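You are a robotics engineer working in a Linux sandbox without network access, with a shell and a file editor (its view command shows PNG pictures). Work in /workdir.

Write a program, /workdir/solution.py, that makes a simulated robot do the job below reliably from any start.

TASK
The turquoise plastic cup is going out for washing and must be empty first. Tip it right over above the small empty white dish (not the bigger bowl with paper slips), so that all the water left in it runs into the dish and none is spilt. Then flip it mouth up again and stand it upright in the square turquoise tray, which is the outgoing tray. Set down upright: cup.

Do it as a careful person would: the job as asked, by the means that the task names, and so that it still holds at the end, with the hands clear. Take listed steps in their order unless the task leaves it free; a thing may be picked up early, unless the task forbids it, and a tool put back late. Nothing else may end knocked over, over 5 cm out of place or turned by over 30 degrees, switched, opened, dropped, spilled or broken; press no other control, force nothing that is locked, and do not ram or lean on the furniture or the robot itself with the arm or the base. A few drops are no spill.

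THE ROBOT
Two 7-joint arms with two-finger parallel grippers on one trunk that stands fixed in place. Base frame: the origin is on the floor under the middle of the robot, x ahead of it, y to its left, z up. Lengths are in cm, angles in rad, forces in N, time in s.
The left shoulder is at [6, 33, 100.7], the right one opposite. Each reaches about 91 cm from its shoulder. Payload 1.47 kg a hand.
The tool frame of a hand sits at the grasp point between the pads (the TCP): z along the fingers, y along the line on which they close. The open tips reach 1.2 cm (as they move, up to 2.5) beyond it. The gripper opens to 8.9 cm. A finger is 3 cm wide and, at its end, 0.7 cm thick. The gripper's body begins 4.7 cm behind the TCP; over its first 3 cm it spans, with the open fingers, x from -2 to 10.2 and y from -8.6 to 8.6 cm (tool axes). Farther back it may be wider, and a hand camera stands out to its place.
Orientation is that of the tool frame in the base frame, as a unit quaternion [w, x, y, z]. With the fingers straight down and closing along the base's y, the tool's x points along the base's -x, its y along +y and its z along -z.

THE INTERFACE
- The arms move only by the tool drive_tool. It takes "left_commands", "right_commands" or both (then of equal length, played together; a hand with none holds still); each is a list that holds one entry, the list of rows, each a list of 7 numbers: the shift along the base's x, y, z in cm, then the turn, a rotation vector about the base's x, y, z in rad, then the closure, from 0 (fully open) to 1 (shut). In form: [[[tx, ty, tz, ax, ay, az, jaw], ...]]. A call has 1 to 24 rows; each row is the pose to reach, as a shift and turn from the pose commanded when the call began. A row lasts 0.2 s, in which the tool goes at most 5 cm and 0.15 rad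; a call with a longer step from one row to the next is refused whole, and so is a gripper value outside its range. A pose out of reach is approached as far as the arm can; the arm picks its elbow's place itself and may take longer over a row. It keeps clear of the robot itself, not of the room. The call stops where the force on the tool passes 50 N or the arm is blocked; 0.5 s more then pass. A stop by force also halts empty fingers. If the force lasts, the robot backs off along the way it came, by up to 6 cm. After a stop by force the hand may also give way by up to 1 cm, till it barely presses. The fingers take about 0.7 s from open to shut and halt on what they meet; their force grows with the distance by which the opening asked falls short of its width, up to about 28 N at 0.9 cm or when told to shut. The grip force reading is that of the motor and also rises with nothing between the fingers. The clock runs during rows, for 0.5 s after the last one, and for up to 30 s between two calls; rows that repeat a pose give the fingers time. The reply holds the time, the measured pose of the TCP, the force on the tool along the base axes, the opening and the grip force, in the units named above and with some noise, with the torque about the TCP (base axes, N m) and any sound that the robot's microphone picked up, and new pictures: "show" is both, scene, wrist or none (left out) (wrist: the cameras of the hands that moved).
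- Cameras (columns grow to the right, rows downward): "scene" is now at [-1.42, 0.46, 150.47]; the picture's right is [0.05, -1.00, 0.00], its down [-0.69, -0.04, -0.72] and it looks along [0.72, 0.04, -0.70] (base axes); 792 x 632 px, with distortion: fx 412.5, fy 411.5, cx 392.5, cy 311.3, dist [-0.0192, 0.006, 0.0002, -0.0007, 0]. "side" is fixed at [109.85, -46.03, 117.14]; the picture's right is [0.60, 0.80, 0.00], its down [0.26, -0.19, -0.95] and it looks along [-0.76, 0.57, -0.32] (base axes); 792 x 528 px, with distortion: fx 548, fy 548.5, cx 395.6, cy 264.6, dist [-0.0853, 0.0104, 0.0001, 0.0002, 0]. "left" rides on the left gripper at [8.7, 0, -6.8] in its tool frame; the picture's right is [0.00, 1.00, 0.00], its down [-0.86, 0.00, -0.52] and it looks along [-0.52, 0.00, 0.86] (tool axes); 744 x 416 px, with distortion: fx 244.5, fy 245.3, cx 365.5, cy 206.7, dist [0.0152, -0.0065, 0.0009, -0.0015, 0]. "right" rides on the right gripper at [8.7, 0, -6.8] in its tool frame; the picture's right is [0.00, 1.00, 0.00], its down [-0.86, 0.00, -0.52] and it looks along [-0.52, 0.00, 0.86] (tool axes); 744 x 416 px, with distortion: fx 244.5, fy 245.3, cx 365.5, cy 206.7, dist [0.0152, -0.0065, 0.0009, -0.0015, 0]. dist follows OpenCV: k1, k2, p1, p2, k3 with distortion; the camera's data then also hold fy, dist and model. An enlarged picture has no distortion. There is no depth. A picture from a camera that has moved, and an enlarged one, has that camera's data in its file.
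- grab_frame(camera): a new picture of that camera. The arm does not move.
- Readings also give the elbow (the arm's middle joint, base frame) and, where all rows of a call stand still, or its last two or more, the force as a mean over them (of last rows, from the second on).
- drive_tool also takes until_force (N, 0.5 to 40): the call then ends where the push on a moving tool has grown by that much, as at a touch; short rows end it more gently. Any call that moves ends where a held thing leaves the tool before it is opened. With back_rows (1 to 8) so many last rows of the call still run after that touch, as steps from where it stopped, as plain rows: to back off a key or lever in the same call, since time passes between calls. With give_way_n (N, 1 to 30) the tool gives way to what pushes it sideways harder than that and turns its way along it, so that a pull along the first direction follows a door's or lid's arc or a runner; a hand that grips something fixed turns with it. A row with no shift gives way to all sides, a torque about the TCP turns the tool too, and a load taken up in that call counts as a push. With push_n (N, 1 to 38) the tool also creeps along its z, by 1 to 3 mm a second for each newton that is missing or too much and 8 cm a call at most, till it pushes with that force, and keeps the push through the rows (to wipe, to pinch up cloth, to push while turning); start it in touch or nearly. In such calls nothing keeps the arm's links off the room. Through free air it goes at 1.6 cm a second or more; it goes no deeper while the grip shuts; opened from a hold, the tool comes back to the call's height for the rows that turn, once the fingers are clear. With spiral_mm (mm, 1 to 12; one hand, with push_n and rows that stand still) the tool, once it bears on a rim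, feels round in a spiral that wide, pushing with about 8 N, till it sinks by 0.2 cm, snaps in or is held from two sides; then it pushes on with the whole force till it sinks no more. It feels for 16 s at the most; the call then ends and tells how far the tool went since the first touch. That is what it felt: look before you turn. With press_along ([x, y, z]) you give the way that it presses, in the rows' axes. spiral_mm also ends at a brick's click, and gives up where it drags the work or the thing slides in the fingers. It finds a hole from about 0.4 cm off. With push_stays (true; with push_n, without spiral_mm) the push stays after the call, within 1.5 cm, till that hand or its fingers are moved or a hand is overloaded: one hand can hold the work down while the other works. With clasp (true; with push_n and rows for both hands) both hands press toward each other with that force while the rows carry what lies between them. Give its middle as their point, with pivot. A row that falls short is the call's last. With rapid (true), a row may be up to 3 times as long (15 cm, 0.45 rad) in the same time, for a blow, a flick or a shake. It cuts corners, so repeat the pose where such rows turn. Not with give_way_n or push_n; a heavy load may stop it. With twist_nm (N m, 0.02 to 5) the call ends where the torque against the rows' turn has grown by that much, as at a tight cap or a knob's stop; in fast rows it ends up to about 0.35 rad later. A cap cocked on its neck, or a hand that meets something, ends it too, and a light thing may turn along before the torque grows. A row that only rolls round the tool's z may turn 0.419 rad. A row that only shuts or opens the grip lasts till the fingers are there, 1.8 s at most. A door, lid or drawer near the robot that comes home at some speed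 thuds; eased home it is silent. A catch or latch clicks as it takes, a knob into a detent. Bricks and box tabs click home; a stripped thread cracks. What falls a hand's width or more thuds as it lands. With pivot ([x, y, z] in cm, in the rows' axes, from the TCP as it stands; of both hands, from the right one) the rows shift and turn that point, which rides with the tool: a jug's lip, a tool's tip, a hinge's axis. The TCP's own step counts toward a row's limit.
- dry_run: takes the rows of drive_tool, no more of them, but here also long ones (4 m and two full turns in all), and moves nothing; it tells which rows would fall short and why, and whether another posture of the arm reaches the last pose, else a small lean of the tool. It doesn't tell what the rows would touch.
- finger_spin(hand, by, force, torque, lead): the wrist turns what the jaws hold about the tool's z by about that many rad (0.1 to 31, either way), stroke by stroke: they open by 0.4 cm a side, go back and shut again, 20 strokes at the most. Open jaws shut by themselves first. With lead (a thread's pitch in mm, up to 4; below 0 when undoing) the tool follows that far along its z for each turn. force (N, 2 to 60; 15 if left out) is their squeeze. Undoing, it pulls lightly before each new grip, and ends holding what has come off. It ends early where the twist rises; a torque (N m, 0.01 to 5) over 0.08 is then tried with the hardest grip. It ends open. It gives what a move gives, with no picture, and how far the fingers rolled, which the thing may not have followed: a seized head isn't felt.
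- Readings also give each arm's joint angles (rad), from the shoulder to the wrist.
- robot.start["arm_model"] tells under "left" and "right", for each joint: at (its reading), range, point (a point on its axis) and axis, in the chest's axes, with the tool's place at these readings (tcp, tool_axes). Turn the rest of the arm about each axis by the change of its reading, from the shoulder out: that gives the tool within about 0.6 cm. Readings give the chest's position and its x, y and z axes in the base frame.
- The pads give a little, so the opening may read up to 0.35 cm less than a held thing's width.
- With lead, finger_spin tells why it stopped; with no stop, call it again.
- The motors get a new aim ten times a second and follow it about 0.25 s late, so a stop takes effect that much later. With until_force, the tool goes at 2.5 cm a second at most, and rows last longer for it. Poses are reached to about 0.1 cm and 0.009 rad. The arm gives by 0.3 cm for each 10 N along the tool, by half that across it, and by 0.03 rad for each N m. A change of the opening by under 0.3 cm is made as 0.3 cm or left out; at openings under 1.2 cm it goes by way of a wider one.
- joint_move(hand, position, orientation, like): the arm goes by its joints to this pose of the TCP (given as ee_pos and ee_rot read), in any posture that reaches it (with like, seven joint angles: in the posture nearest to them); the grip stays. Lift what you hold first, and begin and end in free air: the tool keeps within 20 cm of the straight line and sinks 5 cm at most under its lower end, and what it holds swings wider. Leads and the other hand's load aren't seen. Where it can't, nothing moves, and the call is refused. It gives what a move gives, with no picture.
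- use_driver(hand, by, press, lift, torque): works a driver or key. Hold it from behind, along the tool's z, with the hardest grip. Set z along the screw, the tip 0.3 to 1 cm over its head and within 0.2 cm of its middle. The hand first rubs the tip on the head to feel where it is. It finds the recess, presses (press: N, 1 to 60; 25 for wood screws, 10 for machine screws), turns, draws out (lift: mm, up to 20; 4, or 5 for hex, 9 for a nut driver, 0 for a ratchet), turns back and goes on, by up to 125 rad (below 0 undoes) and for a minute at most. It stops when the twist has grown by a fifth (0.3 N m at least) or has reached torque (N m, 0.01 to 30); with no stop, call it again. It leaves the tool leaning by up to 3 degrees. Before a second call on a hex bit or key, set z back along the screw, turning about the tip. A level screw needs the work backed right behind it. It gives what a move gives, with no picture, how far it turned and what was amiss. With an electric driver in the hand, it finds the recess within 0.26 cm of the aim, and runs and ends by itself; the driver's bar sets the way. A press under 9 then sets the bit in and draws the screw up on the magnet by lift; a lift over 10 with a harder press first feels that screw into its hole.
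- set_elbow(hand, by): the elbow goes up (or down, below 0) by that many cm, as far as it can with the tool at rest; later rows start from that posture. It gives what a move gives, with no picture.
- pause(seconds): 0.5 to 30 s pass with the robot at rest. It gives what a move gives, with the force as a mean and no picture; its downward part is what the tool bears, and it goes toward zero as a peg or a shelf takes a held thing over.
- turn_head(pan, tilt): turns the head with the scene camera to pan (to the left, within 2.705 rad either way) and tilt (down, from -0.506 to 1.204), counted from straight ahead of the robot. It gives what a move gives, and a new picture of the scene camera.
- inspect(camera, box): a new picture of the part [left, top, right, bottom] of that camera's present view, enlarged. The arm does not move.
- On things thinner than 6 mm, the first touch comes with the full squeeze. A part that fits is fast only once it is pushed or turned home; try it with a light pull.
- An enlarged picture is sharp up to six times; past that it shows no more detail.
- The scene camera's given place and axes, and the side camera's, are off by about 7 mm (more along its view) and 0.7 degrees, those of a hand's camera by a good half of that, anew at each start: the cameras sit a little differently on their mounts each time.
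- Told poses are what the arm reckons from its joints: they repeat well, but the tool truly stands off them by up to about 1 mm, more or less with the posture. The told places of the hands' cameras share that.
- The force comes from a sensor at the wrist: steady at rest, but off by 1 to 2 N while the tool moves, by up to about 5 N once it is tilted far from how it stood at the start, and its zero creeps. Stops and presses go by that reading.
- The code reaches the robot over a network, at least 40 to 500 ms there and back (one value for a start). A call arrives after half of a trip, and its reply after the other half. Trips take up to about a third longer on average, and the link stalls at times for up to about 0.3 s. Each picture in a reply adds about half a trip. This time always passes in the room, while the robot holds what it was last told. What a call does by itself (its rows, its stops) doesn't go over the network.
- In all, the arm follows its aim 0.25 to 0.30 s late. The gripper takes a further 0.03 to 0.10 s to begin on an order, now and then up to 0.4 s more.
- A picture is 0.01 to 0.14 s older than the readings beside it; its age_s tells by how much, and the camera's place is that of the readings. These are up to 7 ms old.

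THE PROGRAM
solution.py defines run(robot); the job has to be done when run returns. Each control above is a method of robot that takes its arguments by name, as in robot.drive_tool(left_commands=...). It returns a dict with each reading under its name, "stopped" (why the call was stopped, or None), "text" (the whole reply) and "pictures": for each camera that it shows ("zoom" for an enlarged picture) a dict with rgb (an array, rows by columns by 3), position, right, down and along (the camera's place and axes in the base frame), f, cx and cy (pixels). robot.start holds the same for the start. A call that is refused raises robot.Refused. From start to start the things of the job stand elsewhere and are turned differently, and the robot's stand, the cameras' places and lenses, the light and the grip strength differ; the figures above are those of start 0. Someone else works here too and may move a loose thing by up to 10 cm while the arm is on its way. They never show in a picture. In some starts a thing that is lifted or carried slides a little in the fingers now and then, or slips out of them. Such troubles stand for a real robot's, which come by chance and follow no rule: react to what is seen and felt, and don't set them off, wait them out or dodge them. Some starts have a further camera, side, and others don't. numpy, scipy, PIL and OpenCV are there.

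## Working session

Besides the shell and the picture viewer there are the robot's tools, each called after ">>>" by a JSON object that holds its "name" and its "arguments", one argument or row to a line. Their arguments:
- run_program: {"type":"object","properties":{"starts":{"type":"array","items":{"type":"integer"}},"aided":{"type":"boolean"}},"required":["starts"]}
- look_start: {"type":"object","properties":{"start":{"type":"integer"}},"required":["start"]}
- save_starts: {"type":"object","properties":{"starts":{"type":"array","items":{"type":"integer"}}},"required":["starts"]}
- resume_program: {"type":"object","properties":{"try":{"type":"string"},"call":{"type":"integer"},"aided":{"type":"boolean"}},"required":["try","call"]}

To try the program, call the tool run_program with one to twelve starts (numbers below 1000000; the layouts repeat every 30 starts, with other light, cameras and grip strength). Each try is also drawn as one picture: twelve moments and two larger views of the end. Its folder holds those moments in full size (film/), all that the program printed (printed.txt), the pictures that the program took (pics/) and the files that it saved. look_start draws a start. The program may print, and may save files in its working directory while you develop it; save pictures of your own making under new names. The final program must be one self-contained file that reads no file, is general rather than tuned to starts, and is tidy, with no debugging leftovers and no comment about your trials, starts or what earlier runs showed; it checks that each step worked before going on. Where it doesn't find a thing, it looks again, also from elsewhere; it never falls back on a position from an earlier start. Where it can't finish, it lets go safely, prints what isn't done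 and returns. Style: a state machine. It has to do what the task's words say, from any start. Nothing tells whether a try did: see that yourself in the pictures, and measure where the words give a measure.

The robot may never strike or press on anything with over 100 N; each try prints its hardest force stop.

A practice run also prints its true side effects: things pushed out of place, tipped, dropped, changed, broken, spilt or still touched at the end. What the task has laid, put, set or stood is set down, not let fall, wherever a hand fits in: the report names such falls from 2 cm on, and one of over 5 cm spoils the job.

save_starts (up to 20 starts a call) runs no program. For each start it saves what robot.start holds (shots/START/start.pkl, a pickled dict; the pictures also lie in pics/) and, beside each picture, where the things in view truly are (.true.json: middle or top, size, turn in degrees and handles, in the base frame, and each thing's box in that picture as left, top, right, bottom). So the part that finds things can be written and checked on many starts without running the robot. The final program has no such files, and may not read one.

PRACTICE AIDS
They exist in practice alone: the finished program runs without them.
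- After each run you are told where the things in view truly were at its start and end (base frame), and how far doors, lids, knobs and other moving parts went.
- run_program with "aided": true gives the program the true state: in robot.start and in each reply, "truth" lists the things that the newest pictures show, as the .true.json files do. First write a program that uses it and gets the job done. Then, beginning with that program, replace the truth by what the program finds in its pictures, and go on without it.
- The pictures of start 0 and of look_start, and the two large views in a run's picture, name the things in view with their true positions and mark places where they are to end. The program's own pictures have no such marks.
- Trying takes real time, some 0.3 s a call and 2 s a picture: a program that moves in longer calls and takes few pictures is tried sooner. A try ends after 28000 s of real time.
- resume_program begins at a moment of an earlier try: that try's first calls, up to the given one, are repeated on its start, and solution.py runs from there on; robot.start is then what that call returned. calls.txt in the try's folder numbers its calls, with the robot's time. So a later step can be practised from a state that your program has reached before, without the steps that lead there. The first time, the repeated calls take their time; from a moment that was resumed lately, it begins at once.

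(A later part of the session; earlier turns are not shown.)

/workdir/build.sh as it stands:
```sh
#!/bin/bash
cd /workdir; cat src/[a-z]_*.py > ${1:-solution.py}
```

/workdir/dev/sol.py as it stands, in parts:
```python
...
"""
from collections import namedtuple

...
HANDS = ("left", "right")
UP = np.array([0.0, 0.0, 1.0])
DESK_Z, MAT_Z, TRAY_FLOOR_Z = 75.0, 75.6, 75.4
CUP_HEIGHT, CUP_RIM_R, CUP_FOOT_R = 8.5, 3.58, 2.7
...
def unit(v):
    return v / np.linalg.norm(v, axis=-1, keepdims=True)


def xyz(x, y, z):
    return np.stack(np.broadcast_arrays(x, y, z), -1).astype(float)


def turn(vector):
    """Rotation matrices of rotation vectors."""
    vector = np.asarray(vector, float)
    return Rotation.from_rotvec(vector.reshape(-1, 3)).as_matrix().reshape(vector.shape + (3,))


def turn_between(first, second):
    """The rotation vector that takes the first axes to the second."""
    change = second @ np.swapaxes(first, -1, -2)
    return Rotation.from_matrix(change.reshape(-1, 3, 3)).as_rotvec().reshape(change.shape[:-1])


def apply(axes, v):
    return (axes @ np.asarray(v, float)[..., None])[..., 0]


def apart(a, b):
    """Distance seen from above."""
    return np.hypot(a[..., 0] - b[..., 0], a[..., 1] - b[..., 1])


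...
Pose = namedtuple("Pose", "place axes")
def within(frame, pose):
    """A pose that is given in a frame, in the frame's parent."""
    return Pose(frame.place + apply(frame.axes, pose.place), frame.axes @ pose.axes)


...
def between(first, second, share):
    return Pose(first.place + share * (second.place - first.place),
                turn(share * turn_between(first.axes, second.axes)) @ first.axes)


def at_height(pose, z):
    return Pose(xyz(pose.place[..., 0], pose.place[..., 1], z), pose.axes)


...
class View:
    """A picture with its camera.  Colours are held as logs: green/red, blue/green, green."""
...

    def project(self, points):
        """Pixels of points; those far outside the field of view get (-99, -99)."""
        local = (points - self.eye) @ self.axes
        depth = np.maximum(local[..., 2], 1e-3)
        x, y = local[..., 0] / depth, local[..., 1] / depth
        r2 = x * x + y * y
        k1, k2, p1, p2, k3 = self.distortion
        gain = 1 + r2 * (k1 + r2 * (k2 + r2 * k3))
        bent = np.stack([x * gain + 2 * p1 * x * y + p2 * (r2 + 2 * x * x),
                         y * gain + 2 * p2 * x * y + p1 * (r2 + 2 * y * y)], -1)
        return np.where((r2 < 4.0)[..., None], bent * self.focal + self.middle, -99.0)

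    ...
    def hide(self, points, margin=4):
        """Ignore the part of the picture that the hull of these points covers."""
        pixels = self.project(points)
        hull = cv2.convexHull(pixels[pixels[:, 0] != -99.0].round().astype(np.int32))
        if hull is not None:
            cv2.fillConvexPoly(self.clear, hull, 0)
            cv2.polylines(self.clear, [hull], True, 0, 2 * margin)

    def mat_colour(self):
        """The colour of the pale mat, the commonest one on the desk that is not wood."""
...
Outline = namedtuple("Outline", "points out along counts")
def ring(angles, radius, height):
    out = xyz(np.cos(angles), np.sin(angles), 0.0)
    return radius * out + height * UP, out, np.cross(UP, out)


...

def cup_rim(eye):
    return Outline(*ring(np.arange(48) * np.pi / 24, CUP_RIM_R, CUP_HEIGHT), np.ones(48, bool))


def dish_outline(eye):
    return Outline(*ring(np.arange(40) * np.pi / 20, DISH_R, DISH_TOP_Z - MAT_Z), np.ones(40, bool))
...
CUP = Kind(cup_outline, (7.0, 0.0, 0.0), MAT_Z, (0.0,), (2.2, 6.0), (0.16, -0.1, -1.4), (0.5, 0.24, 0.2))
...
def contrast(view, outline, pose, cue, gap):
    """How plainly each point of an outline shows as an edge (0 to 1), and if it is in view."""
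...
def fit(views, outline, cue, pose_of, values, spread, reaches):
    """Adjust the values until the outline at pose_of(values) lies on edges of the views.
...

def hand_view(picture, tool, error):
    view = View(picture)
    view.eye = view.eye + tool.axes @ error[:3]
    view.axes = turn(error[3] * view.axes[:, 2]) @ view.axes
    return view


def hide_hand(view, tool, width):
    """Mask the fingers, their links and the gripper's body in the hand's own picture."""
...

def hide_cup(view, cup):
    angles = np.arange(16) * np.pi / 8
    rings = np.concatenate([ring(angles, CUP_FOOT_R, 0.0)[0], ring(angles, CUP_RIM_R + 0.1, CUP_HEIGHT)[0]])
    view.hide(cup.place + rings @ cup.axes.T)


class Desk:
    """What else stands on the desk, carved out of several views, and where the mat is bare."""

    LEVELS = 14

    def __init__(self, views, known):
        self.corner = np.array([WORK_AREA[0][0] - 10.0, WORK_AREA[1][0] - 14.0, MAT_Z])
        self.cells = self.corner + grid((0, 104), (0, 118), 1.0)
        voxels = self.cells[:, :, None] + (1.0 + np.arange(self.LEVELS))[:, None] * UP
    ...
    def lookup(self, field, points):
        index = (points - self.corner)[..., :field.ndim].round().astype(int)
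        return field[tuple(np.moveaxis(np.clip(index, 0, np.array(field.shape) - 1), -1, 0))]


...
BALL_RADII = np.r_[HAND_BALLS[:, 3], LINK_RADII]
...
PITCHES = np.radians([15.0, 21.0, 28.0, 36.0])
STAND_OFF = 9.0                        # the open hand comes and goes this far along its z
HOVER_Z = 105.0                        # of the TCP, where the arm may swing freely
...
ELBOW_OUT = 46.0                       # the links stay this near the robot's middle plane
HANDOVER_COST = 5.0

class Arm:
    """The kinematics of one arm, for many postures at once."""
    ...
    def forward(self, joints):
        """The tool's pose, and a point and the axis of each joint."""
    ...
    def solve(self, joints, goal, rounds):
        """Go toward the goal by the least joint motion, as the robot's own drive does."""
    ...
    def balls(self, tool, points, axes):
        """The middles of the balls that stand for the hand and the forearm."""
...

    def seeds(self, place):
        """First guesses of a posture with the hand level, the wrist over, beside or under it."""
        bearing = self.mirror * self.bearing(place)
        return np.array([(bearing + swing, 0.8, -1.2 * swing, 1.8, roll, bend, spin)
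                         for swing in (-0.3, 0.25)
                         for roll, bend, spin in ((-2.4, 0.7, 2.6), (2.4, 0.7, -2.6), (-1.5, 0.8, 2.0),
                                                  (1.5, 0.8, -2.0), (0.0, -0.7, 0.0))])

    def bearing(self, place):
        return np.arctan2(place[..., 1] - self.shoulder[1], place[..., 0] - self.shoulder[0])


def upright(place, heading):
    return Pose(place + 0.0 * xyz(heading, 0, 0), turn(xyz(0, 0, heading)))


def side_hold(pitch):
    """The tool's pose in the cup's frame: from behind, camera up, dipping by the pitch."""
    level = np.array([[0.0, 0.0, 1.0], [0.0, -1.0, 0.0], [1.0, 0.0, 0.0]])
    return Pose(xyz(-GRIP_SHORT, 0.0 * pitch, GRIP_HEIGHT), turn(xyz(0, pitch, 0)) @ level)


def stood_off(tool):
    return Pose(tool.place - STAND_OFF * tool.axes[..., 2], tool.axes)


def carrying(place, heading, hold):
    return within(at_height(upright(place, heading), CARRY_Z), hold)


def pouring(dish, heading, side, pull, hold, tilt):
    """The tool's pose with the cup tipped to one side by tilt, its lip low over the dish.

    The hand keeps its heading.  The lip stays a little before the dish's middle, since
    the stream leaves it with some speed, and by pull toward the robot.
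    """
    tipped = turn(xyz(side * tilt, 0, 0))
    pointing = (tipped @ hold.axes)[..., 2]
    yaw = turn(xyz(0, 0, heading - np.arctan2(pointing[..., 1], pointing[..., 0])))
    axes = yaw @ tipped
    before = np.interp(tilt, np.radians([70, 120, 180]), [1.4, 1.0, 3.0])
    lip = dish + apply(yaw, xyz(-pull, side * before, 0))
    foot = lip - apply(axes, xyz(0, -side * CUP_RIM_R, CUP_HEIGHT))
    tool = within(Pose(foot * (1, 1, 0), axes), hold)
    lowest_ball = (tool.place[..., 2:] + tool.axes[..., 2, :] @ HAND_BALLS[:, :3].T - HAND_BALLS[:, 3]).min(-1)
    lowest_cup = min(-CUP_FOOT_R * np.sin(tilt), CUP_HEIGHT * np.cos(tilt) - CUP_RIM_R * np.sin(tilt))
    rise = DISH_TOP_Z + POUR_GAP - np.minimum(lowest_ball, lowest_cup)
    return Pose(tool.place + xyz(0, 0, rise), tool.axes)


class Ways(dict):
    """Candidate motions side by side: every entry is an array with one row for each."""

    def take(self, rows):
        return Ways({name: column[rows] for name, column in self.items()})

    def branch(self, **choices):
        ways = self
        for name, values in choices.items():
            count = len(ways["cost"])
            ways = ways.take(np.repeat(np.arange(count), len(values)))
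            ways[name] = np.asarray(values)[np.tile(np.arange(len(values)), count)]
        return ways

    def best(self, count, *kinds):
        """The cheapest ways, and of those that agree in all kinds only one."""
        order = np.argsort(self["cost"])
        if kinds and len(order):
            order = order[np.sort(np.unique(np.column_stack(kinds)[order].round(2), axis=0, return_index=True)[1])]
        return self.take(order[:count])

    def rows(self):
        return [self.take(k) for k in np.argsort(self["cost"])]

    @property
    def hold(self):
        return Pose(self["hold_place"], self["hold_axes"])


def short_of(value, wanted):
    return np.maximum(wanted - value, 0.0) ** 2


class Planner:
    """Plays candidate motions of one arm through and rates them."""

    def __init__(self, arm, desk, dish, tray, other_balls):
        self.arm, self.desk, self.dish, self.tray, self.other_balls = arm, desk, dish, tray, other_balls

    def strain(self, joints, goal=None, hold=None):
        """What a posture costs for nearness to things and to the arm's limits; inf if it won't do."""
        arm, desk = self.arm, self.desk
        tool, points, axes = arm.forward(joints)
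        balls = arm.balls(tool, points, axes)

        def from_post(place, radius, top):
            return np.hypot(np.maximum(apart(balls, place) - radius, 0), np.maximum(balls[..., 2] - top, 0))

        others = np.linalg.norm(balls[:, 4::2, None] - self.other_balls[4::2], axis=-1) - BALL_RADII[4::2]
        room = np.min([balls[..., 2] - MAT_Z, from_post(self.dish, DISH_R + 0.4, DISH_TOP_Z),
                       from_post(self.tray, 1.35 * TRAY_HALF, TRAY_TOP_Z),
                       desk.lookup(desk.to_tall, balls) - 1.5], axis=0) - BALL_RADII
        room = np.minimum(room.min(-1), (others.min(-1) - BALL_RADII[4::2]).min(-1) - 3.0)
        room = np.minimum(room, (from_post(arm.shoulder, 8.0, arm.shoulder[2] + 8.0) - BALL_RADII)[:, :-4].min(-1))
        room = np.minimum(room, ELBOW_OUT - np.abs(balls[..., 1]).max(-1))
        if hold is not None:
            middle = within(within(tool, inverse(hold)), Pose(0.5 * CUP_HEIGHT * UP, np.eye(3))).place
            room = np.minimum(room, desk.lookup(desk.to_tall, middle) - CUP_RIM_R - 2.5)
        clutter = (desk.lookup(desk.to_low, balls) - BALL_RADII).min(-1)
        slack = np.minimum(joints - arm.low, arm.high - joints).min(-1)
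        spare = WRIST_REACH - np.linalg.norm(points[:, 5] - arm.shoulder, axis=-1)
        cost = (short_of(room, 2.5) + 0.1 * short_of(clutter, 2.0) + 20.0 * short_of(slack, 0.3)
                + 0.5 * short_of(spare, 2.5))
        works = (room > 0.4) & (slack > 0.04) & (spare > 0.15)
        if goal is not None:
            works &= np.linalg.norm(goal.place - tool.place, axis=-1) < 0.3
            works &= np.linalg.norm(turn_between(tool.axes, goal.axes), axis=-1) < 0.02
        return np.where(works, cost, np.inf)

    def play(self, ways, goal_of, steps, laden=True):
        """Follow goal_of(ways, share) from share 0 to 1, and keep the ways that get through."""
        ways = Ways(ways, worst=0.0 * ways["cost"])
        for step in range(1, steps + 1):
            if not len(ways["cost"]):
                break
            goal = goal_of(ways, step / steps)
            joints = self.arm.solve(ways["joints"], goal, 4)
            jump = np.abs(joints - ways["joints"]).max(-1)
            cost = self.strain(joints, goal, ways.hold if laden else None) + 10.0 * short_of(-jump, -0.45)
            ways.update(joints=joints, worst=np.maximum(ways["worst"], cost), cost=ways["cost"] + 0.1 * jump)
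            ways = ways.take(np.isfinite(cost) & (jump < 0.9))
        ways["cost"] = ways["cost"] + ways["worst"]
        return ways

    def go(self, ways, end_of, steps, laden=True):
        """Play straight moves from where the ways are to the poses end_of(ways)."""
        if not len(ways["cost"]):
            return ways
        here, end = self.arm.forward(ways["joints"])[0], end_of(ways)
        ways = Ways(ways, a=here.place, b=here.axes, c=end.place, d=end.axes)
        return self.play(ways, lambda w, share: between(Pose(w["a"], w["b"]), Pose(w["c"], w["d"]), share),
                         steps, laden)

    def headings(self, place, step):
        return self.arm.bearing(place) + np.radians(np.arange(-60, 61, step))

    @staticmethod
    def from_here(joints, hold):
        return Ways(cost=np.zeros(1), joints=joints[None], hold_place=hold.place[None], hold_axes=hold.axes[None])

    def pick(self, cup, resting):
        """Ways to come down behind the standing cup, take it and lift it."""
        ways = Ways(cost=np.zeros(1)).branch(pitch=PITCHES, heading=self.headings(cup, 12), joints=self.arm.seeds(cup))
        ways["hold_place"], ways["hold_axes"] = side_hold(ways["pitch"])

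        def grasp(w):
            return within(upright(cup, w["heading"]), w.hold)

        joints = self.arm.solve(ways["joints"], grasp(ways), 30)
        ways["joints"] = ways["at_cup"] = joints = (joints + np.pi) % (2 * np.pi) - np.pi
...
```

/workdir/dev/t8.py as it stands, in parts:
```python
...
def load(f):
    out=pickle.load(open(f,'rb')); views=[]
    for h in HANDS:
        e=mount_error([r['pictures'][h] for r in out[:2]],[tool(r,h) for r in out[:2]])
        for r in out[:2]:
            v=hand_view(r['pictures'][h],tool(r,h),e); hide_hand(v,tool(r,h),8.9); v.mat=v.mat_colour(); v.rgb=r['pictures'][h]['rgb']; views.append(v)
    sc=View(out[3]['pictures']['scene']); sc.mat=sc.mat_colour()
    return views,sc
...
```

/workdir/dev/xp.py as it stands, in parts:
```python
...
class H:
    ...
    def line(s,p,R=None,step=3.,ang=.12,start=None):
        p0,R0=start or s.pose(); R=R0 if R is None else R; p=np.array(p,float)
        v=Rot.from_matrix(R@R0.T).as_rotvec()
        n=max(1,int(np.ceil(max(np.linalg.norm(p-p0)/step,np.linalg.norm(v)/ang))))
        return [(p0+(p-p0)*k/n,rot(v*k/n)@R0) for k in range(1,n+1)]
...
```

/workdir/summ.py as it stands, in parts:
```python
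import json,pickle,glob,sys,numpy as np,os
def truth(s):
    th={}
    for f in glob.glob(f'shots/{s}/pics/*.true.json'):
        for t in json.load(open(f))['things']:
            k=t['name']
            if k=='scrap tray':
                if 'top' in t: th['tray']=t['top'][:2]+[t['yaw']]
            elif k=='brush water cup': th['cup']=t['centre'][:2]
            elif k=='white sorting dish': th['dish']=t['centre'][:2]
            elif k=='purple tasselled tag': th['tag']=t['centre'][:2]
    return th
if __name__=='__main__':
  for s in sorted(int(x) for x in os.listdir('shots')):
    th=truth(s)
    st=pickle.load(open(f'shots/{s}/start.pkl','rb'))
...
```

```bash
cd /workdir && python3 - <<'E'
import re
s=open('src/c_plan.py').read()
a=s.index('    def seeds(self, place):'); b=s.index('    def bearing(self, place):')
s=s[:a]+'''    def seeds(self, place):
        """First guesses of postures with the hand level, for all ways of the elbow and the wrist."""
        bearing = self.mirror * self.bearing(place)
        return np.array([(bearing + swing, 0.9, -1.2 * swing, 1.7, roll, bend, -roll)
                         for swing in (-0.35, 0.15, 0.65) for roll in np.linspace(-2.5, 2.5, 5)
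                         for bend in (-0.6, 0.7)])

'''+s[b:]
a=s.index('def pouring('); b=s.index('    tipped = turn(')
s=s[:a]+'''def pouring(dish, heading, side, aim, hold, tilt):
    """The tool's pose with the cup tipped to one side by tilt, its lip low over the dish.

    The hand keeps its heading.  The lip stays a little before the dish's middle, since the
    stream leaves it with some speed; aim shifts it along the heading and toward that side.
    """
'''+s[b:]
s=s.replace('''    before = np.interp(tilt, np.radians([70, 120, 180]), [1.4, 1.0, 3.0])
    lip = dish + apply(yaw, xyz(-pull, side * before, 0))
''','''    before = np.interp(tilt, np.radians([0, 45, 70, 120, 180]), [-1.0, 1.0, 1.4, 1.0, 3.0])
    lip = dish + apply(yaw, xyz(aim[..., 0], side * (before - aim[..., 1]), 0))
''')
s=s.replace("desk.lookup(desk.to_tall, balls) - 1.5]","desk.lookup(desk.to_tall, balls) - 1.0]")
a=s.index('class Ways(dict):'); b=s.index('def short_of')
s=s[:a]+'''class Ways(dict):
    """Candidate motions side by side: every entry is an array with one row for each."""

    @classmethod
    def holding(cls, hold, joints):
        """The one way that begins in this posture, with the cup held so."""
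        return cls(cost=np.zeros(1), joints=joints[None], hold_place=hold.place[None], hold_axes=hold.axes[None])

    @classmethod
    def open(cls):
        """Ways that leave the posture and the hold still to be chosen."""
        hold = side_hold(PITCHES)
        return cls(cost=4.0 * (PITCHES - PITCHES[0]), hold_place=hold.place, hold_axes=hold.axes)

    @property
    def count(self):
        return len(self["cost"])

    @property
    def hold(self):
        return Pose(self["hold_place"], self["hold_axes"])

    def take(self, rows):
        return Ways({name: column[rows] for name, column in self.items()})

    def branch(self, **choices):
        ways = self
        for name, values in choices.items():
            count = ways.count
            ways = ways.take(np.repeat(np.arange(count), len(values)))
            ways[name] = np.asarray(values)[np.tile(np.arange(len(values)), count)]
        return ways

    def best(self, count):
        """The cheapest ways, and of those that are now in like postures only one."""
        order = np.argsort(self["cost"])
        kinds = np.c_[self["joints"] / 0.3, self["hold_axes"][:, 2] / 0.02][order].round()
        return self.take(order[np.sort(np.unique(kinds, axis=0, return_index=True)[1])][:count])

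    def cheapest(self):
        return self.take(self["cost"].argmin()) if self.count else None


'''+s[b:]
a=s.index('    def play(self, ways')
s=s[:a]+'''    def play(self, ways, goal_of, steps, laden=True):
        """Follow goal_of(ways, share) from share 0 to 1, and keep the ways that get through."""
        ways = Ways(ways, worst=0.0 * ways["cost"])
        for step in range(1, steps + 1):
            if not ways.count:
                break
            goal = goal_of(ways, step / steps)
            joints = self.arm.solve(ways["joints"], goal, 4)
            jump = np.abs(joints - ways["joints"]).max(-1)
            cost = self.strain(joints, goal, ways.hold if laden else None) + 10.0 * short_of(-jump, -0.45)
            ways.update(joints=joints, worst=np.maximum(ways["worst"], cost), cost=ways["cost"] + 0.1 * jump)
            ways = ways.take(np.isfinite(cost) & (jump < 0.9))
        return Ways(ways, cost=ways["cost"] + ways["worst"])

    def go(self, ways, end_of, steps, laden=True):
        """Play straight moves from where the ways are to the poses end_of(ways)."""
        if not ways.count:
            return ways
        here, end = self.arm.forward(ways["joints"])[0], end_of(ways)
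        ways = Ways(ways, a=here.place, b=here.axes, c=end.place, d=end.axes)
        return self.play(ways, lambda w, share: between(Pose(w["a"], w["b"]), Pose(w["c"], w["d"]), share),
                         steps, laden)

    def carry(self, ways, place, heading):
        """Bring the cup over a place, at any heading.  Open ways take any posture there."""
        def above(w):
            return carrying(place, w[heading], w.hold)

        ways = ways.branch(**{heading: self.arm.bearing(place) + HEADINGS})
        if "joints" in ways:
            return self.go(ways, above, 10)
        ways = ways.branch(joints=self.arm.seeds(place))
        joints = (self.arm.solve(ways["joints"], above(ways), 25) + np.pi) % (2 * np.pi) - np.pi
        works = np.isfinite(self.strain(joints, above(ways), ways.hold)) & (joints[:, 1] > 0.0)
        return Ways(ways, joints=joints).take(works).best(600)

    def pour(self, ways):
        """Continue ways that hold the cup: over to the dish, right over and back."""
        def tipped(w, share):
            return pouring(self.dish, w["pour_heading"], w["side"], w["aim"], w.hold, share * np.pi)

        nearer = self.dish + 2.0 * unit((self.arm.shoulder - self.dish) * (1, 1, 0))
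        ways = self.carry(ways, nearer, "pour_heading").branch(side=(-1.0, 1.0), aim=AIMS)
        ways["cost"] = ways["cost"] + 0.6 * (ways["aim"] ** 2).sum(-1)
        ways = ways.take(np.abs(ways["joints"][:, 6] + self.arm.mirror * ways["side"] * np.pi) < 4.2)
        ways = self.go(ways, lambda w: tipped(w, 0.0), 1)
        ways = self.play(Ways(ways, before=ways["joints"]), tipped, 12)
        return Ways(ways, joints=ways["before"]).best(60)

    def put(self, ways, place, heading="put_heading"):
        """Continue ways that hold the cup: stand it at the place, let go and draw back."""
        def standing(w):
            return within(upright(place, w[heading]), w.hold)

        ways = self.carry(ways, place, heading)
        ways = self.go(Ways(ways, before=ways["joints"]), standing, 2)
        ways = self.go(ways, lambda w: stood_off(standing(w)), 3, laden=False)
        ways = self.go(ways, lambda w: at_height(stood_off(standing(w)), HOVER_Z), 5, laden=False)
        return Ways(ways, joints=ways["before"], clear=ways["joints"])

    def fetch(self, ways, cup):
        """Begin ways by fetching the cup, which is putting it there played backward."""
        ways = self.put(Ways(ways, after=ways["joints"]), cup, "grasp_heading")
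        if not ways.count:
            return ways
        swing = [self.strain(WATCH + share * (ways["clear"] - WATCH)) for share in (0.3, 0.5, 0.7, 0.85)]
        cost = ways["cost"] + np.minimum(np.max(swing, axis=0), 5.0)
        return Ways(ways, cost=cost, hover=ways["clear"], joints=ways["after"]).best(60)

    def finish(self, ways):
        """The best of the ways, ending in the tray or else, at a price, in a handover."""
        ends = [self.put(ways, self.tray).cheapest(), Ways(ways, cost=ways["cost"] + HANDOVER_COST).cheapest()]
        return cheapest_of(ends)
'''
s=s.replace('''def short_of(value, wanted):''','''def cheapest_of(ways):
    return min((way for way in ways if way is not None), key=lambda way: way["cost"], default=None)


def short_of(value, wanted):''')
s=s.replace('''STAND_OFF = 9.0 ''','''HEADINGS = np.radians(np.arange(-66.0, 67.0, 12.0))
AIMS = np.array([(0.0, 0.0), (-1.0, 0.0), (-2.0, 0.0), (1.5, 0.0), (0.0, 1.3), (1.3, 1.3)])
WATCH = np.array([-0.15, -0.85, 0.0, 2.28, 0.28, 1.33, 2.45])  # the joints of an idle arm
STAND_OFF = 9.0 ''')
open('src/c_plan.py','w').write(s)
E
./build.sh dev/sol.py; cat > dev/t13.py <<'E'
import sys; sys.path.insert(0,'dev')
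from t8 import *
D=pickle.load(open('dev/desks.pkl','rb'))
def desc(w): 
    if w is None: return 'NONE'
    return 'cost %.2f pitch %.0f head %.0f pour %.0f side %d aim %s put %s q %s'%(w['cost'],np.degrees(np.arcsin(-w['hold_axes'][2,2])),np.degrees(w['grasp_heading']),np.degrees(w['pour_heading']),w['side'],w['aim'],'%.0f'%np.degrees(w['put_heading']) if 'put_heading' in w else 'HANDOVER',w['hover'])
if __name__=='__main__':
  for s in sorted(D):
    t=truth(s); st=pickle.load(open(f'shots/{s}/start.pkl','rb'))
    arms={h:Arm(st,h) for h in HANDS}
    cup,dish,tray=(xyz(*t[k][:2],z) for k,z in(('cup',MAT_Z),('dish',MAT_Z),('tray',TRAY_FLOOR_Z)))
    print(s,cup,dish,tray)
    for h,o in(('left','right'),('right','left')):
        t0=time.time()
        P=Planner(arms[h],D[s],dish,tray,arms[o].balls(*arms[o].forward(WATCH[None]))[0])
        a=P.pour(Ways.open()); t1=time.time()
        b=P.fetch(a,cup); t2=time.time()
        c=P.finish(b)
        print('  ',h,a.count,b.count,'%.1f %.1f %.1f'%(t1-t0,t2-t1,time.time()-t2),desc(c))
E
python3 dev/t13.py
```

```text
2 [80.6 18.  75.6] [64.9 14.3 75.6] [ 57.1 -16.2  75.4]
   left 60 39 5.7 0.9 0.8 cost 5.18 pitch 15 head 55 pour 36 side 1 aim [0. 0.] put 10 q [ 0.98  1.08 -0.87  0.89 -0.59  1.27  1.65]
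   right 60 0 5.7 0.6 0.0 NONE
4 [60.1 19.8 75.6] [77.8 24.2 75.6] [ 56.7 -14.5  75.4]
   left 60 60 1.7 1.3 1.3 cost 6.08 pitch 28 head 52 pour 47 side 1 aim [1.3 1.3] put -1 q [ 1.94  1.24 -1.72  1.94  0.24  0.98  1.19]
   right 0 0 0.9 0.0 0.0 NONE
6 [63.1 11.1 75.6] [84.8 30.1 75.6] [ 64.6 -12.4  75.4]
   left 60 59 1.8 1.4 1.4 cost 5.34 pitch 15 head 45 pour 52 side 1 aim [0.  1.3] put 4 q [ 1.91  1.4  -1.67  1.78  0.19  0.95  1.3 ]
   right 0 0 0.8 0.0 0.0 NONE
9 [60.5 25.6 75.6] [76.1 29.5 75.6] [ 68.3 -12.9  75.4]
   left 60 59 3.7 1.0 1.3 cost 3.36 pitch 21 head 58 pour 51 side 1 aim [0. 0.] put 6 q [ 1.89  1.3  -1.71  1.99  0.17  0.95  1.28]
   right 0 0 0.8 0.0 0.0 NONE
13 [60.7  7.7 75.6] [90.7  6.  75.6] [ 63.8 -25.6  75.4]
   left 60 53 1.6 0.9 0.8 cost 4.57 pitch 15 head 41 pour 0 side 1 aim [-1.  0.] put -15 q [ 2.01  1.4  -1.67  1.82  0.18  0.94  1.3 ]
   right 0 0 0.6 0.0 0.0 NONE
15 [34.2  0.  75.6] [36.7 19.6 75.6] [ 74.  -18.6  75.4]
   left 60 29 2.0 0.9 0.5 cost 4.00 pitch 15 head 16 pour 42 side 1 aim [0. 0.] put -19 q [ 1.52 -0.03  0.15  2.23 -1.12  1.71  2.29]
   right 60 47 5.3 0.8 0.7 cost 3.69 pitch 15 head -17 pour 6 side -1 aim [0. 0.] put -18 q [ 1.27 -0.03  0.4   2.23 -1.12  1.71  2.28]
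16 [58.1 -4.9 75.6] [57.2  9.7 75.6] [ 86.5 -18.8  75.4]
   left 60 44 5.5 0.9 0.4 cost 6.65 pitch 15 head 18 pour 30 side 1 aim [0. 0.] put HANDOVER q [ 2.23  1.4  -1.66  1.97  0.29  0.62  1.15]
   right 60 53 5.3 1.0 0.9 cost 3.52 pitch 15 head 82 pour 82 side 1 aim [0. 0.] put 28 q [ 0.45  0.16 -0.55  2.05  1.45  1.44 -2.17]
18 [56.5 22.4 75.6] [89.6 20.5 75.6] [ 61.4 -10.4  75.4]
   left 60 60 3.5 1.1 1.2 cost 3.48 pitch 15 head 54 pour 22 side 1 aim [0. 0.] put 16 q [ 2.08  1.4  -1.72  2.12  0.14  0.93  1.32]
   right 0 0 0.7 0.0 0.0 NONE
19 [68.5 15.9 75.6] [82.  17.3 75.6] [ 59.8 -18.3  75.4]
   left 60 60 4.7 1.1 1.2 cost 3.34 pitch 15 head 39 pour 30 side 1 aim [0. 0.] put -2 q [ 1.85  1.45 -1.68  1.95  0.39  0.64  1.09]
   right 26 26 1.1 0.5 0.5 cost 7.83 pitch 15 head -4 pour 15 side -1 aim [-2.  0.] put -51 q [ 1.86  1.24 -1.48  1.62  0.15  0.36  1.16]
21 [55.1 14.5 75.6] [88.9 17.1 75.6] [ 63.9 -28.4  75.4]
   left 60 60 2.8 1.0 1.1 cost 3.51 pitch 15 head 45 pour 19 side 1 aim [0. 0.] put -17 q [ 0.33  0.24  0.77  1.98 -1.32  1.76  2.24]
   right 0 0 0.8 0.0 0.0 NONE
23 [76.8  9.  75.6] [84.5 23.9 75.6] [ 69.8 -21.1  75.4]
   left 60 60 2.5 1.2 1.1 cost 3.76 pitch 21 head -1 pour 47 side 1 aim [0. 0.] put -10 q [ 1.57  0.66 -1.28  2.13  0.18 -0.29  0.53]
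   right 0 0 0.8 0.0 0.0 NONE
28 [61.3 17.7 75.6] [80.9  3.7 75.6] [ 76.5 -19.4  75.4]
   left 60 60 3.7 0.8 0.7 cost 4.56 pitch 21 head 51 pour 21 side 1 aim [0. 0.] put -19 q [ 1.95  1.22 -1.65  1.91  0.06  0.94  1.35]
   right 60 60 4.1 0.9 0.7 cost 3.38 pitch 21 head 1 pour -4 side -1 aim [0. 0.] put -43 q [ 0.54  0.46  0.66  1.68 -1.66  1.16  1.93]
```

View /workdir/start0/pics/000_side.png

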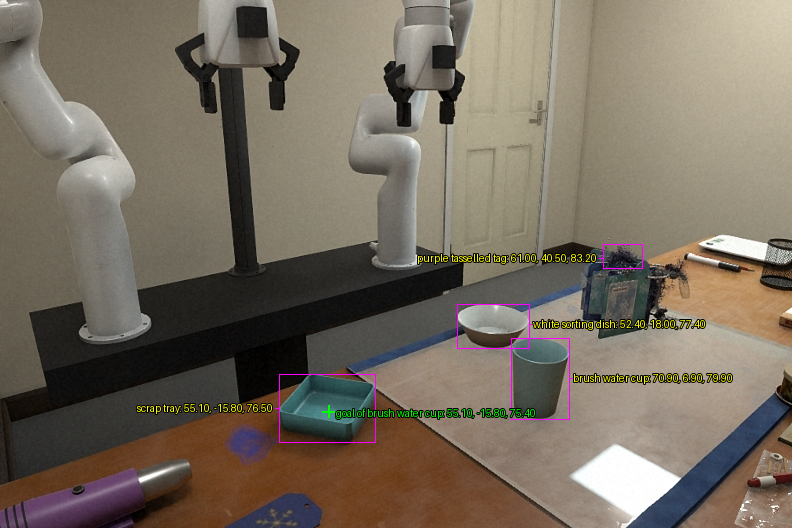

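```bash
cd /workdir && python3 - <<'E'
s=open('src/c_plan.py').read()
s=s.replace('''        room = np.minimum(room, ELBOW_OUT''','''        room = np.minimum(room, (apart(balls, MAST) - MAST_ROOM - BALL_RADII).min(-1))
        room = np.minimum(room, ELBOW_OUT''')
s=s.replace('''HANDOVER_COST = 5.0''','''MAST, MAST_ROOM = xyz(-3.0, 0.0, 0.0), 9.0  # the post that bears the head
SWING_FLOOR_Z = 91.0                   # a swing of the joints keeps the whole arm above this
HANDOVER_COST = 5.0''')
s=s.replace('''                + 0.5 * short_of(spare, 2.5))''','''                + 0.5 * short_of(spare, 2.5) + 0.1 * joints[:, 2] ** 2)''')
a=s.index('        swing = [self.strain(WATCH'); b=s.index('    def finish(')
s=s[:a]+'''        swing = np.concatenate([WATCH + share * (ways["clear"] - WATCH) for share in np.arange(1, 9) / 8])
        lowest = (self.arm.balls(*self.arm.forward(swing))[..., 2] - BALL_RADII).min(-1)
        worst = np.where(lowest > SWING_FLOOR_Z, self.strain(swing), np.inf).reshape(8, -1).max(0)
        ways = Ways(ways, cost=ways["cost"] + worst, hover=ways["clear"], joints=ways["after"])
        return ways.take(np.isfinite(worst)).best(60)

'''+s[b:]
open('src/c_plan.py','w').write(s)
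E
./build.sh dev/sol.py; python3 dev/t13.py | cut -c1-150
```

```text
2 [80.6 18.  75.6] [64.9 14.3 75.6] [ 57.1 -16.2  75.4]
   left 60 37 4.8 0.6 0.6 cost 6.64 pitch 15 head 55 pour 48 side 1 aim [0. 0.] put 10 q [ 0.76  0.97 -0.28  0.85 -1.1   1.44  1.77]
   right 60 0 4.6 0.5 0.0 NONE
4 [60.1 19.8 75.6] [77.8 24.2 75.6] [ 56.7 -14.5  75.4]
   left 60 46 1.6 1.0 0.6 cost 6.15 pitch 28 head 52 pour 47 side 1 aim [1.3 1.3] put -1 q [ 0.76  0.18  0.03  1.86 -1.08  1.46  2.05]
   right 0 0 0.5 0.0 0.0 NONE
6 [63.1 11.1 75.6] [84.8 30.1 75.6] [ 64.6 -12.4  75.4]
   left 60 44 1.4 1.0 0.8 cost 5.46 pitch 15 head 45 pour 52 side 1 aim [0.  1.3] put 4 q [ 0.79  0.41  0.17  1.69 -1.32  1.61  2.12]
   right 0 0 0.7 0.0 0.0 NONE
9 [60.5 25.6 75.6] [76.1 29.5 75.6] [ 68.3 -12.9  75.4]
   left 60 46 3.2 0.9 0.9 cost 3.45 pitch 15 head 58 pour 51 side 1 aim [0. 0.] put 6 q [ 0.67  0.24  0.1   1.91 -1.25  1.62  2.19]
   right 0 0 0.7 0.0 0.0 NONE
13 [60.7  7.7 75.6] [90.7  6.  75.6] [ 63.8 -25.6  75.4]
   left 60 40 1.7 0.7 0.5 cost 4.85 pitch 15 head -79 pour -36 side -1 aim [-1.  0.] put -75 q [ 0.51  0.21 -0.68  2.01  1.49  1.47 -2.16]
   right 0 0 0.5 0.0 0.0 NONE
15 [34.2  0.  75.6] [36.7 19.6 75.6] [ 74.  -18.6  75.4]
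   left 15 0 1.2 0.2 0.0 NONE
   right 60 48 5.1 1.1 0.6 cost 6.82 pitch 15 head 115 pour 114 side 1 aim [0. 0.] put HANDOVER q [ 0.09 -0.03 -0.03  2.23  1.13  1.72 -2.29]
16 [58.1 -4.9 75.6] [57.2  9.7 75.6] [ 86.5 -18.8  75.4]
   left 60 38 5.6 1.0 0.4 cost 6.74 pitch 15 head 18 pour 42 side 1 aim [0. 0.] put HANDOVER q [ 1.05  0.28  0.09  1.87 -1.43  1.34  2.12]
   right 60 54 5.7 1.1 0.9 cost 3.55 pitch 15 head 82 pour 82 side 1 aim [0. 0.] put 28 q [ 0.01  0.14 -0.08  2.05  1.4   1.37 -2.16]
18 [56.5 22.4 75.6] [89.6 20.5 75.6] [ 61.4 -10.4  75.4]
   left 60 52 3.7 1.0 1.0 cost 3.54 pitch 21 head 54 pour 22 side 1 aim [0. 0.] put 4 q [ 0.78  0.12  0.08  2.   -1.15  1.57  2.17]
   right 0 0 0.8 0.0 0.0 NONE
19 [68.5 15.9 75.6] [82.  17.3 75.6] [ 59.8 -18.3  75.4]
   left 60 52 5.0 1.2 1.0 cost 3.44 pitch 15 head 51 pour 42 side 1 aim [0. 0.] put -2 q [ 0.73  0.51  0.08  1.54 -1.32  1.57  2.07]
   right 26 23 1.1 0.6 0.4 cost 9.64 pitch 15 head 8 pour 15 side -1 aim [-2.  0.] put -51 q [ 0.45  0.43  0.52  1.73 -1.91  0.88  2.04]
21 [55.1 14.5 75.6] [88.9 17.1 75.6] [ 63.9 -28.4  75.4]
   left 60 51 2.5 0.8 0.7 cost 3.57 pitch 15 head 45 pour 19 side 1 aim [0. 0.] put -17 q [ 0.87  0.18  0.17  1.99 -1.24  1.64  2.22]
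   right 0 0 0.6 0.0 0.0 NONE
23 [76.8  9.  75.6] [84.5 23.9 75.6] [ 69.8 -21.1  75.4]
   left 60 55 2.0 1.0 0.7 cost 4.00 pitch 21 head 35 pour 47 side 1 aim [0. 0.] put -10 q [ 0.72  0.57 -0.01  1.41 -1.31  1.22  1.89]
   right 0 0 0.6 0.0 0.0 NONE
28 [61.3 17.7 75.6] [80.9  3.7 75.6] [ 76.5 -19.4  75.4]
   left 60 53 3.0 0.5 0.5 cost 6.24 pitch 15 head 51 pour 9 side 1 aim [0. 0.] put -19 q [ 0.34  0.36  0.63  1.82 -1.39  1.75  2.19]
   right 60 56 3.5 0.8 0.7 cost 3.45 pitch 21 head 1 pour -4 side -1 aim [0. 0.] put -43 q [ 1.    0.39  0.07  1.68 -1.48  0.97  1.93]
```

```bash
cd /workdir && python3 - <<'E'
s=open('src/c_plan.py').read()
s=s.replace("xyz(-3.0, 0.0, 0.0), 9.0","xyz(-3.0, 0.0, 0.0), 7.0")
s=s.replace('''    def best(self, count):
        """The cheapest ways, and of those that are now in like postures only one."""
        order = np.argsort(self["cost"])
        kinds = np.c_[self["joints"] / 0.3, self["hold_axes"][:, 2] / 0.02][order].round()
        return self.take(order[np.sort(np.unique(kinds, axis=0, return_index=True)[1])][:count])
''','''    def best(self, count, alike=0.6):
        """The cheapest ways, and of those whose joints are now alike only one."""
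        order = np.argsort(self["cost"])
        kinds = np.c_[self["joints"] / alike, self["hold_axes"][:, 2] / 0.02][order].round()
        return self.take(order[np.sort(np.unique(kinds, axis=0, return_index=True)[1])][:count])
''')
s=s.replace(".take(works).best(600)",".take(works).best(500, 0.35)")
s=s.replace('''joints=ways["before"]).best(60)''','''joints=ways["before"]).best(120)''')
s=s.replace('''ways.take(np.isfinite(worst)).best(60)''','''ways.take(np.isfinite(worst)).best(80)''')
s=s.replace('''        ways = ways.branch(**{heading: self.arm.bearing(place) + HEADINGS})
''','''        ways = ways.branch(askew=HEADINGS)
        ways.update({heading: self.arm.bearing(place) + ways["askew"], "cost": ways["cost"] + 0.2 * ways["askew"] ** 2})
''')
open('src/c_plan.py','w').write(s)

s=open('src/b_vision.py').read()
s=s.replace('''    def project(self, points):''','''    def shifted(self, shift):
        view = copy.copy(self)
        view.eye = self.eye + shift
        return view

    def project(self, points):''')
s=s.replace('''def cup_rim(eye):
    return Outline(*ring(np.arange(48) * np.pi / 24, CUP_RIM_R, CUP_HEIGHT), np.ones(48, bool))


''','')
s=s.replace('''def hand_view(picture, tool, error):''','''def hand_view(picture, tool, error):
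    """The view of a hand's camera, corrected for the error of its mount."""''')
s=s.replace('''def hide_cup(view, cup):''','''def hide_balls(view, middles, radii):
    corners = unit(np.array([step for step in itertools.product((-1.0, 0.0, 1.0), repeat=3) if any(step)]))
    for middle, radius in zip(middles, radii):
        view.hide(middle + (1.1 * radius + 0.6) * corners, 2)


def hide_cup(view, cup):''')
s=s.replace('''class Desk:''','''def held_cup(view, cup):
    """The pose of the cup in the fingers, where it can slide and nod; None if not made out."""
    def pose_of(values):
        nod = turn(xyz(0, values[3], 0))
        return within(cup, Pose(values[:3] + CUP_HEIGHT * (UP - nod @ UP), nod))

    guesses = [(x, 0.0, z, 0.0) for x in np.arange(-1.5, 1.6, 0.5) for z in np.arange(-3.0, 1.1, 0.5)]
    plain = [contrast(view, cup_outline, pose_of(np.array(guess)), CUP.cue, 0.25)[0][:20].sum() for guess in guesses]
    values, hits = fit([view], cup_outline, CUP.cue, pose_of, guesses[np.argmax(plain)],
                       (3.0, 1.0, 3.0, 1.0), (0.6, 0.3, 0.2))
    return pose_of(values) if hits >= 12 else None


class Desk:''')
open('src/b_vision.py','w').write(s)
s=open('src/a_head.py').read()
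s=s.replace("from collections import namedtuple","import copy\nimport itertools\nfrom collections import Counter, namedtuple")
open('src/a_head.py','w').write(s)
E
./build.sh dev/sol.py; python3 dev/t13.py | cut -c1-150 | grep -v NONE; cat runs/003_start0/calls.txt | cut -c1-150 | head -30; ls runs/003_start0
```

```text
2 [80.6 18.  75.6] [64.9 14.3 75.6] [ 57.1 -16.2  75.4]
   left 120 78 2.9 0.8 0.7 cost 5.44 pitch 28 head 43 pour 12 side 1 aim [0. 0.] put -26 q [ 0.48  0.62  0.11  1.28 -1.22  1.22  1.76]
4 [60.1 19.8 75.6] [77.8 24.2 75.6] [ 56.7 -14.5  75.4]
   left 72 56 0.8 0.6 0.5 cost 6.68 pitch 28 head 52 pour 47 side 1 aim [1.3 1.3] put -13 q [ 0.76  0.18  0.03  1.86 -1.08  1.46  2.05]
6 [63.1 11.1 75.6] [84.8 30.1 75.6] [ 64.6 -12.4  75.4]
   left 74 54 0.8 0.7 0.6 cost 5.87 pitch 15 head 21 pour 52 side 1 aim [0.  1.3] put -20 q [ 0.73 -0.    0.1   2.22 -1.58  1.12  2.17]
9 [60.5 25.6 75.6] [76.1 29.5 75.6] [ 68.3 -12.9  75.4]
   left 120 80 1.6 0.9 0.7 cost 3.87 pitch 21 head 34 pour 51 side 1 aim [0. 0.] put -6 q [ 0.51 -0.2   0.12  2.38 -1.42  1.08  2.08]
13 [60.7  7.7 75.6] [90.7  6.  75.6] [ 63.8 -25.6  75.4]
   left 111 80 0.7 0.7 0.5 cost 5.00 pitch 15 head -43 pour -36 side -1 aim [-1.  0.] put -63 q [ 1.12 -0.4  -0.77  2.43  2.23  0.33 -2.62]
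15 [34.2  0.  75.6] [36.7 19.6 75.6] [ 74.  -18.6  75.4]
   right 120 80 2.1 0.8 0.4 cost 6.54 pitch 28 head 115 pour 126 side 1 aim [0. 0.] put 6 q [ 1.38 -0.36 -1.11  2.25  0.78  1.33 -2.  ]
16 [58.1 -4.9 75.6] [57.2  9.7 75.6] [ 86.5 -18.8  75.4]
   left 120 80 2.3 0.9 0.4 cost 6.94 pitch 15 head -6 pour 18 side 1 aim [0. 0.] put HANDOVER q [ 0.9  -0.06  0.03  2.28 -1.83  0.82  2.22]
   right 120 80 2.2 0.9 0.6 cost 3.75 pitch 21 head -2 pour 22 side -1 aim [0. 0.] put -20 q [ 0.77 -0.23  0.03  2.41 -1.66  0.76  2.07]
18 [56.5 22.4 75.6] [89.6 20.5 75.6] [ 61.4 -10.4  75.4]
   left 115 80 1.6 0.9 0.6 cost 3.81 pitch 21 head 30 pour 22 side 1 aim [0. 0.] put -20 q [ 0.77 -0.3   0.    2.47 -1.4   1.15  2.08]
19 [68.5 15.9 75.6] [82.  17.3 75.6] [ 59.8 -18.3  75.4]
   left 120 80 2.1 1.0 0.7 cost 3.59 pitch 21 head -33 pour -30 side -1 aim [0. 0.] put -62 q [ 0.43 -0.13 -0.25  2.28  2.    0.4  -2.22]
   right 21 20 0.5 0.2 0.2 cost 9.84 pitch 15 head 20 pour 15 side -1 aim [-2.  0.] put -27 q [ 0.36  0.35  0.46  1.8  -2.14  0.56  2.18]
21 [55.1 14.5 75.6] [88.9 17.1 75.6] [ 63.9 -28.4  75.4]
   left 110 75 1.2 0.7 0.6 cost 3.81 pitch 21 head 21 pour 19 side 1 aim [0. 0.] put -29 q [ 0.86 -0.28  0.04  2.45 -1.4   1.12  2.08]
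23 [76.8  9.  75.6] [84.5 23.9 75.6] [ 69.8 -21.1  75.4]
   left 101 80 1.1 1.1 0.7 cost 4.35 pitch 21 head 11 pour 47 side 1 aim [0. 0.] put -10 q [ 0.59  0.25 -0.06  1.86 -1.65  0.66  1.99]
28 [61.3 17.7 75.6] [80.9  3.7 75.6] [ 76.5 -19.4  75.4]
   left 120 80 1.6 0.8 0.4 cost 6.34 pitch 15 head 15 pour -3 side 1 aim [0. 0.] put -19 q [ 0.05 -0.33  0.53  2.5  -1.72  0.72  2.24]
   right 120 80 1.9 0.9 0.5 cost 3.61 pitch 21 head 61 pour 44 side 1 aim [0. 0.] put 29 q [ 0.76  0.2  -0.1   1.92  1.94  0.4  -2.1 ]
1 3.3 s drive_tool
2 9.7 s joint_move
3 11.5 s drive_tool
4 11.9 s grab_frame
5 14.0 s drive_tool
6 16.0 s drive_tool
7 16.4 s grab_frame
8 18.4 s drive_tool
9 20.3 s pause
10 22.8 s drive_tool
11 26.2 s drive_tool
12 26.5 s grab_frame
13 28.6 s drive_tool
14 28.9 s grab_frame
15 31.0 s drive_tool
16 31.3 s grab_frame
17 33.4 s drive_tool
18 33.7 s grab_frame
19 35.8 s drive_tool
20 36.1 s grab_frame
21 38.6 s drive_tool
22 38.9 s grab_frame
23 42.2 s drive_tool
24 42.5 s grab_frame
25 46.8 s drive_tool
26 47.1 s grab_frame
27 52.0 s drive_tool
28 54.7 s drive_tool
29 57.5 s drive_tool
30 58.9 s drive_tool
calls.txt
film
film.png
log.pkl
pics
printed.txt
solution.py
```

```bash
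cd /workdir && cat > src/d_rig.py <<'E'

# --------------------------------------------------------------------------- moving

ROW_CM, ROW_RAD, MOST_ROWS = 4.6, 0.13, 23
OPEN, SHUT = 0.0, 1.0


class Setback(Exception):
    """A step did not go as it should."""


def row_lengths(first, second):
    """How many rows the step from one pose to another needs."""
    return max(np.linalg.norm(second.place - first.place) / ROW_CM,
               np.linalg.norm(turn_between(first.axes, second.axes)) / ROW_RAD)


def eased(first, second, count):
    """Poses of a straight move that begins and ends gently."""
    return [between(first, second, share * share * (3 - 2 * share)) for share in np.arange(1, count + 1) / count]


class Rig:
    """The robot's controls in terms of poses, with its latest readings."""

    def __init__(self, robot):
        self.robot = robot
        self.readings = dict(robot.start)
        self.arms = {hand: Arm(robot.start, hand) for hand in HANDS}
        self.closures = dict.fromkeys(HANDS, OPEN)
        self.mounts = {hand: np.zeros(4) for hand in HANDS}
        self.mat_colours = {}

    def call(self, control, **arguments):
        try:
            reply = getattr(self.robot, control)(**arguments)
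        except self.robot.Refused as refusal:
            raise Setback(f"{control} was refused: {refusal}") from refusal
        self.readings.update(reply)
        return reply

    def tool(self, hand):
        w, x, y, z = self.readings[f"{hand}_ee_rot"]
        return Pose(np.array(self.readings[f"{hand}_ee_pos"], float), Rotation.from_quat([x, y, z, w]).as_matrix())

    def joints(self, hand):
        return np.array(self.readings[f"{hand}_joint angles"], float)

    def width(self, hand):
        return self.readings[f"{hand}_gripper_width"]

    def balls(self, hand):
        arm = self.arms[hand]
        return arm.balls(*arm.forward(self.joints(hand)[None]))[0]

    def drive(self, paths, **options):
        """Send hands through their poses in one call.  Returns why it stopped, if it did."""
        commands = {}
        for hand, poses in paths.items():
            here = self.tool(hand)
            commands[f"{hand}_commands"] = [[
                np.r_[pose.place - here.place, turn_between(here.axes, pose.axes), self.closures[hand]].tolist()
                for pose in poses]]
        return self.call("drive_tool", **commands, **options)["stopped"]

    def follow(self, hand, poses):
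        """Go through the poses, a row for each, and check that the hand kept to them."""
        rows, last = [], self.tool(hand)
        for pose in poses:
            count = int(row_lengths(last, pose)) + 1
            rows += [between(last, pose, (k + 1) / count) for k in range(count)]
            last = pose
        for first in range(0, len(rows), MOST_ROWS):
            part = rows[first:first + MOST_ROWS]
            stopped, here = self.drive({hand: part}), self.tool(hand)
            if stopped:
                raise Setback(stopped)
            if np.linalg.norm(here.place - part[-1].place) > 1.0 or row_lengths(here, part[-1]) > 0.8:
                raise Setback(f"the {hand} hand fell short of its pose")

    def move(self, hand, goal, speed=0.9):
        """Go straight to a pose; speed is the share of the top speed that is not passed."""
        here = self.tool(hand)
        count = 1.5 * row_lengths(here, goal) / speed + 2
        legs = int(np.ceil(count / MOST_ROWS))
        for leg in range(legs):
            ends = between(here, goal, leg / legs), between(here, goal, (leg + 1) / legs)
            self.follow(hand, eased(*ends, int(np.ceil(count / legs))))

    def swing(self, hand, joints):
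        """Go to a posture by the joints, in legs short enough to keep to their straight line."""
        first = self.joints(hand)
        legs = int(np.ceil(np.abs(joints - first)[:6].max() / 1.3))
        for leg in range(1, legs + 1) if np.abs(joints - first).max() > 0.05 else ():
            like = first + (joints - first) * leg / legs
            pose = self.arms[hand].forward(like[None])[0]
            x, y, z, w = Rotation.from_matrix(pose.axes[0]).as_quat().tolist()
            stopped = self.call("joint_move", hand=hand, position=pose.place[0].tolist(),
                                orientation=[w, x, y, z], like=like.tolist())["stopped"]
            if stopped:
                raise Setback(stopped)

    def grip(self, hand, closure):
        self.closures[hand] = closure
        self.drive({hand: 3 * [self.tool(hand)]})

    def picture(self, camera):
        return self.call("grab_frame", camera=camera)["pictures"][camera]

    def view(self, camera, picture, tool=None):
        """A picture with its camera's true place and the mat's colour in it."""
        if camera in HANDS:
            view = hand_view(picture, tool or self.tool(camera), self.mounts[camera])
        else:
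            view = View(picture)
        return view

    def masked(self, camera, view, tool=None, cup=None):
        """The view with the robot, and the cup that it holds, left out."""
        view = copy.copy(view)
        view.clear = view.clear.copy()
        for hand in HANDS:
            if hand == camera:
                hide_hand(view, tool or self.tool(hand), self.width(hand))
            elif tool is None:
                hide_balls(view, self.balls(hand), BALL_RADII)
        if cup is not None:
            hide_cup(view, cup)
        colour = view.mat_colour()
        view.mat = self.mat_colours[camera] = self.mat_colours.get(camera, MAT_COLOUR) if colour is None else colour
        return view
E
cat > dev/t17.py <<'E'
import sys; sys.path.insert(0,'dev')
from t8 import *
for f in sorted(glob.glob('runs/005_start*/log.pkl'))[:6]:
    views,sc=load(f); print(views[1].mat,views[3].mat,sc.mat)
E
python3 dev/t17.py
```

```text
[-0.11 -0.14  4.95] [-0.14 -0.15  5.06] [-0.27 -0.22  4.92]
[-0.12 -0.13  4.75] [-0.11 -0.1   4.88] [-0.15 -0.12  4.76]
[-0.08 -0.06  4.98] [-0.11 -0.1   5.12] [-0.11 -0.09  4.96]
[-0.08 -0.07  4.83] [-0.13 -0.09  4.9 ] [-0.14 -0.1   4.8 ]
[-0.13 -0.14  5.11] [-0.12 -0.11  5.12] [-0.11 -0.09  4.88]
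[-0.12 -0.07  4.93] [-0.09 -0.09  5.02] [-0.11 -0.06  4.65]
```

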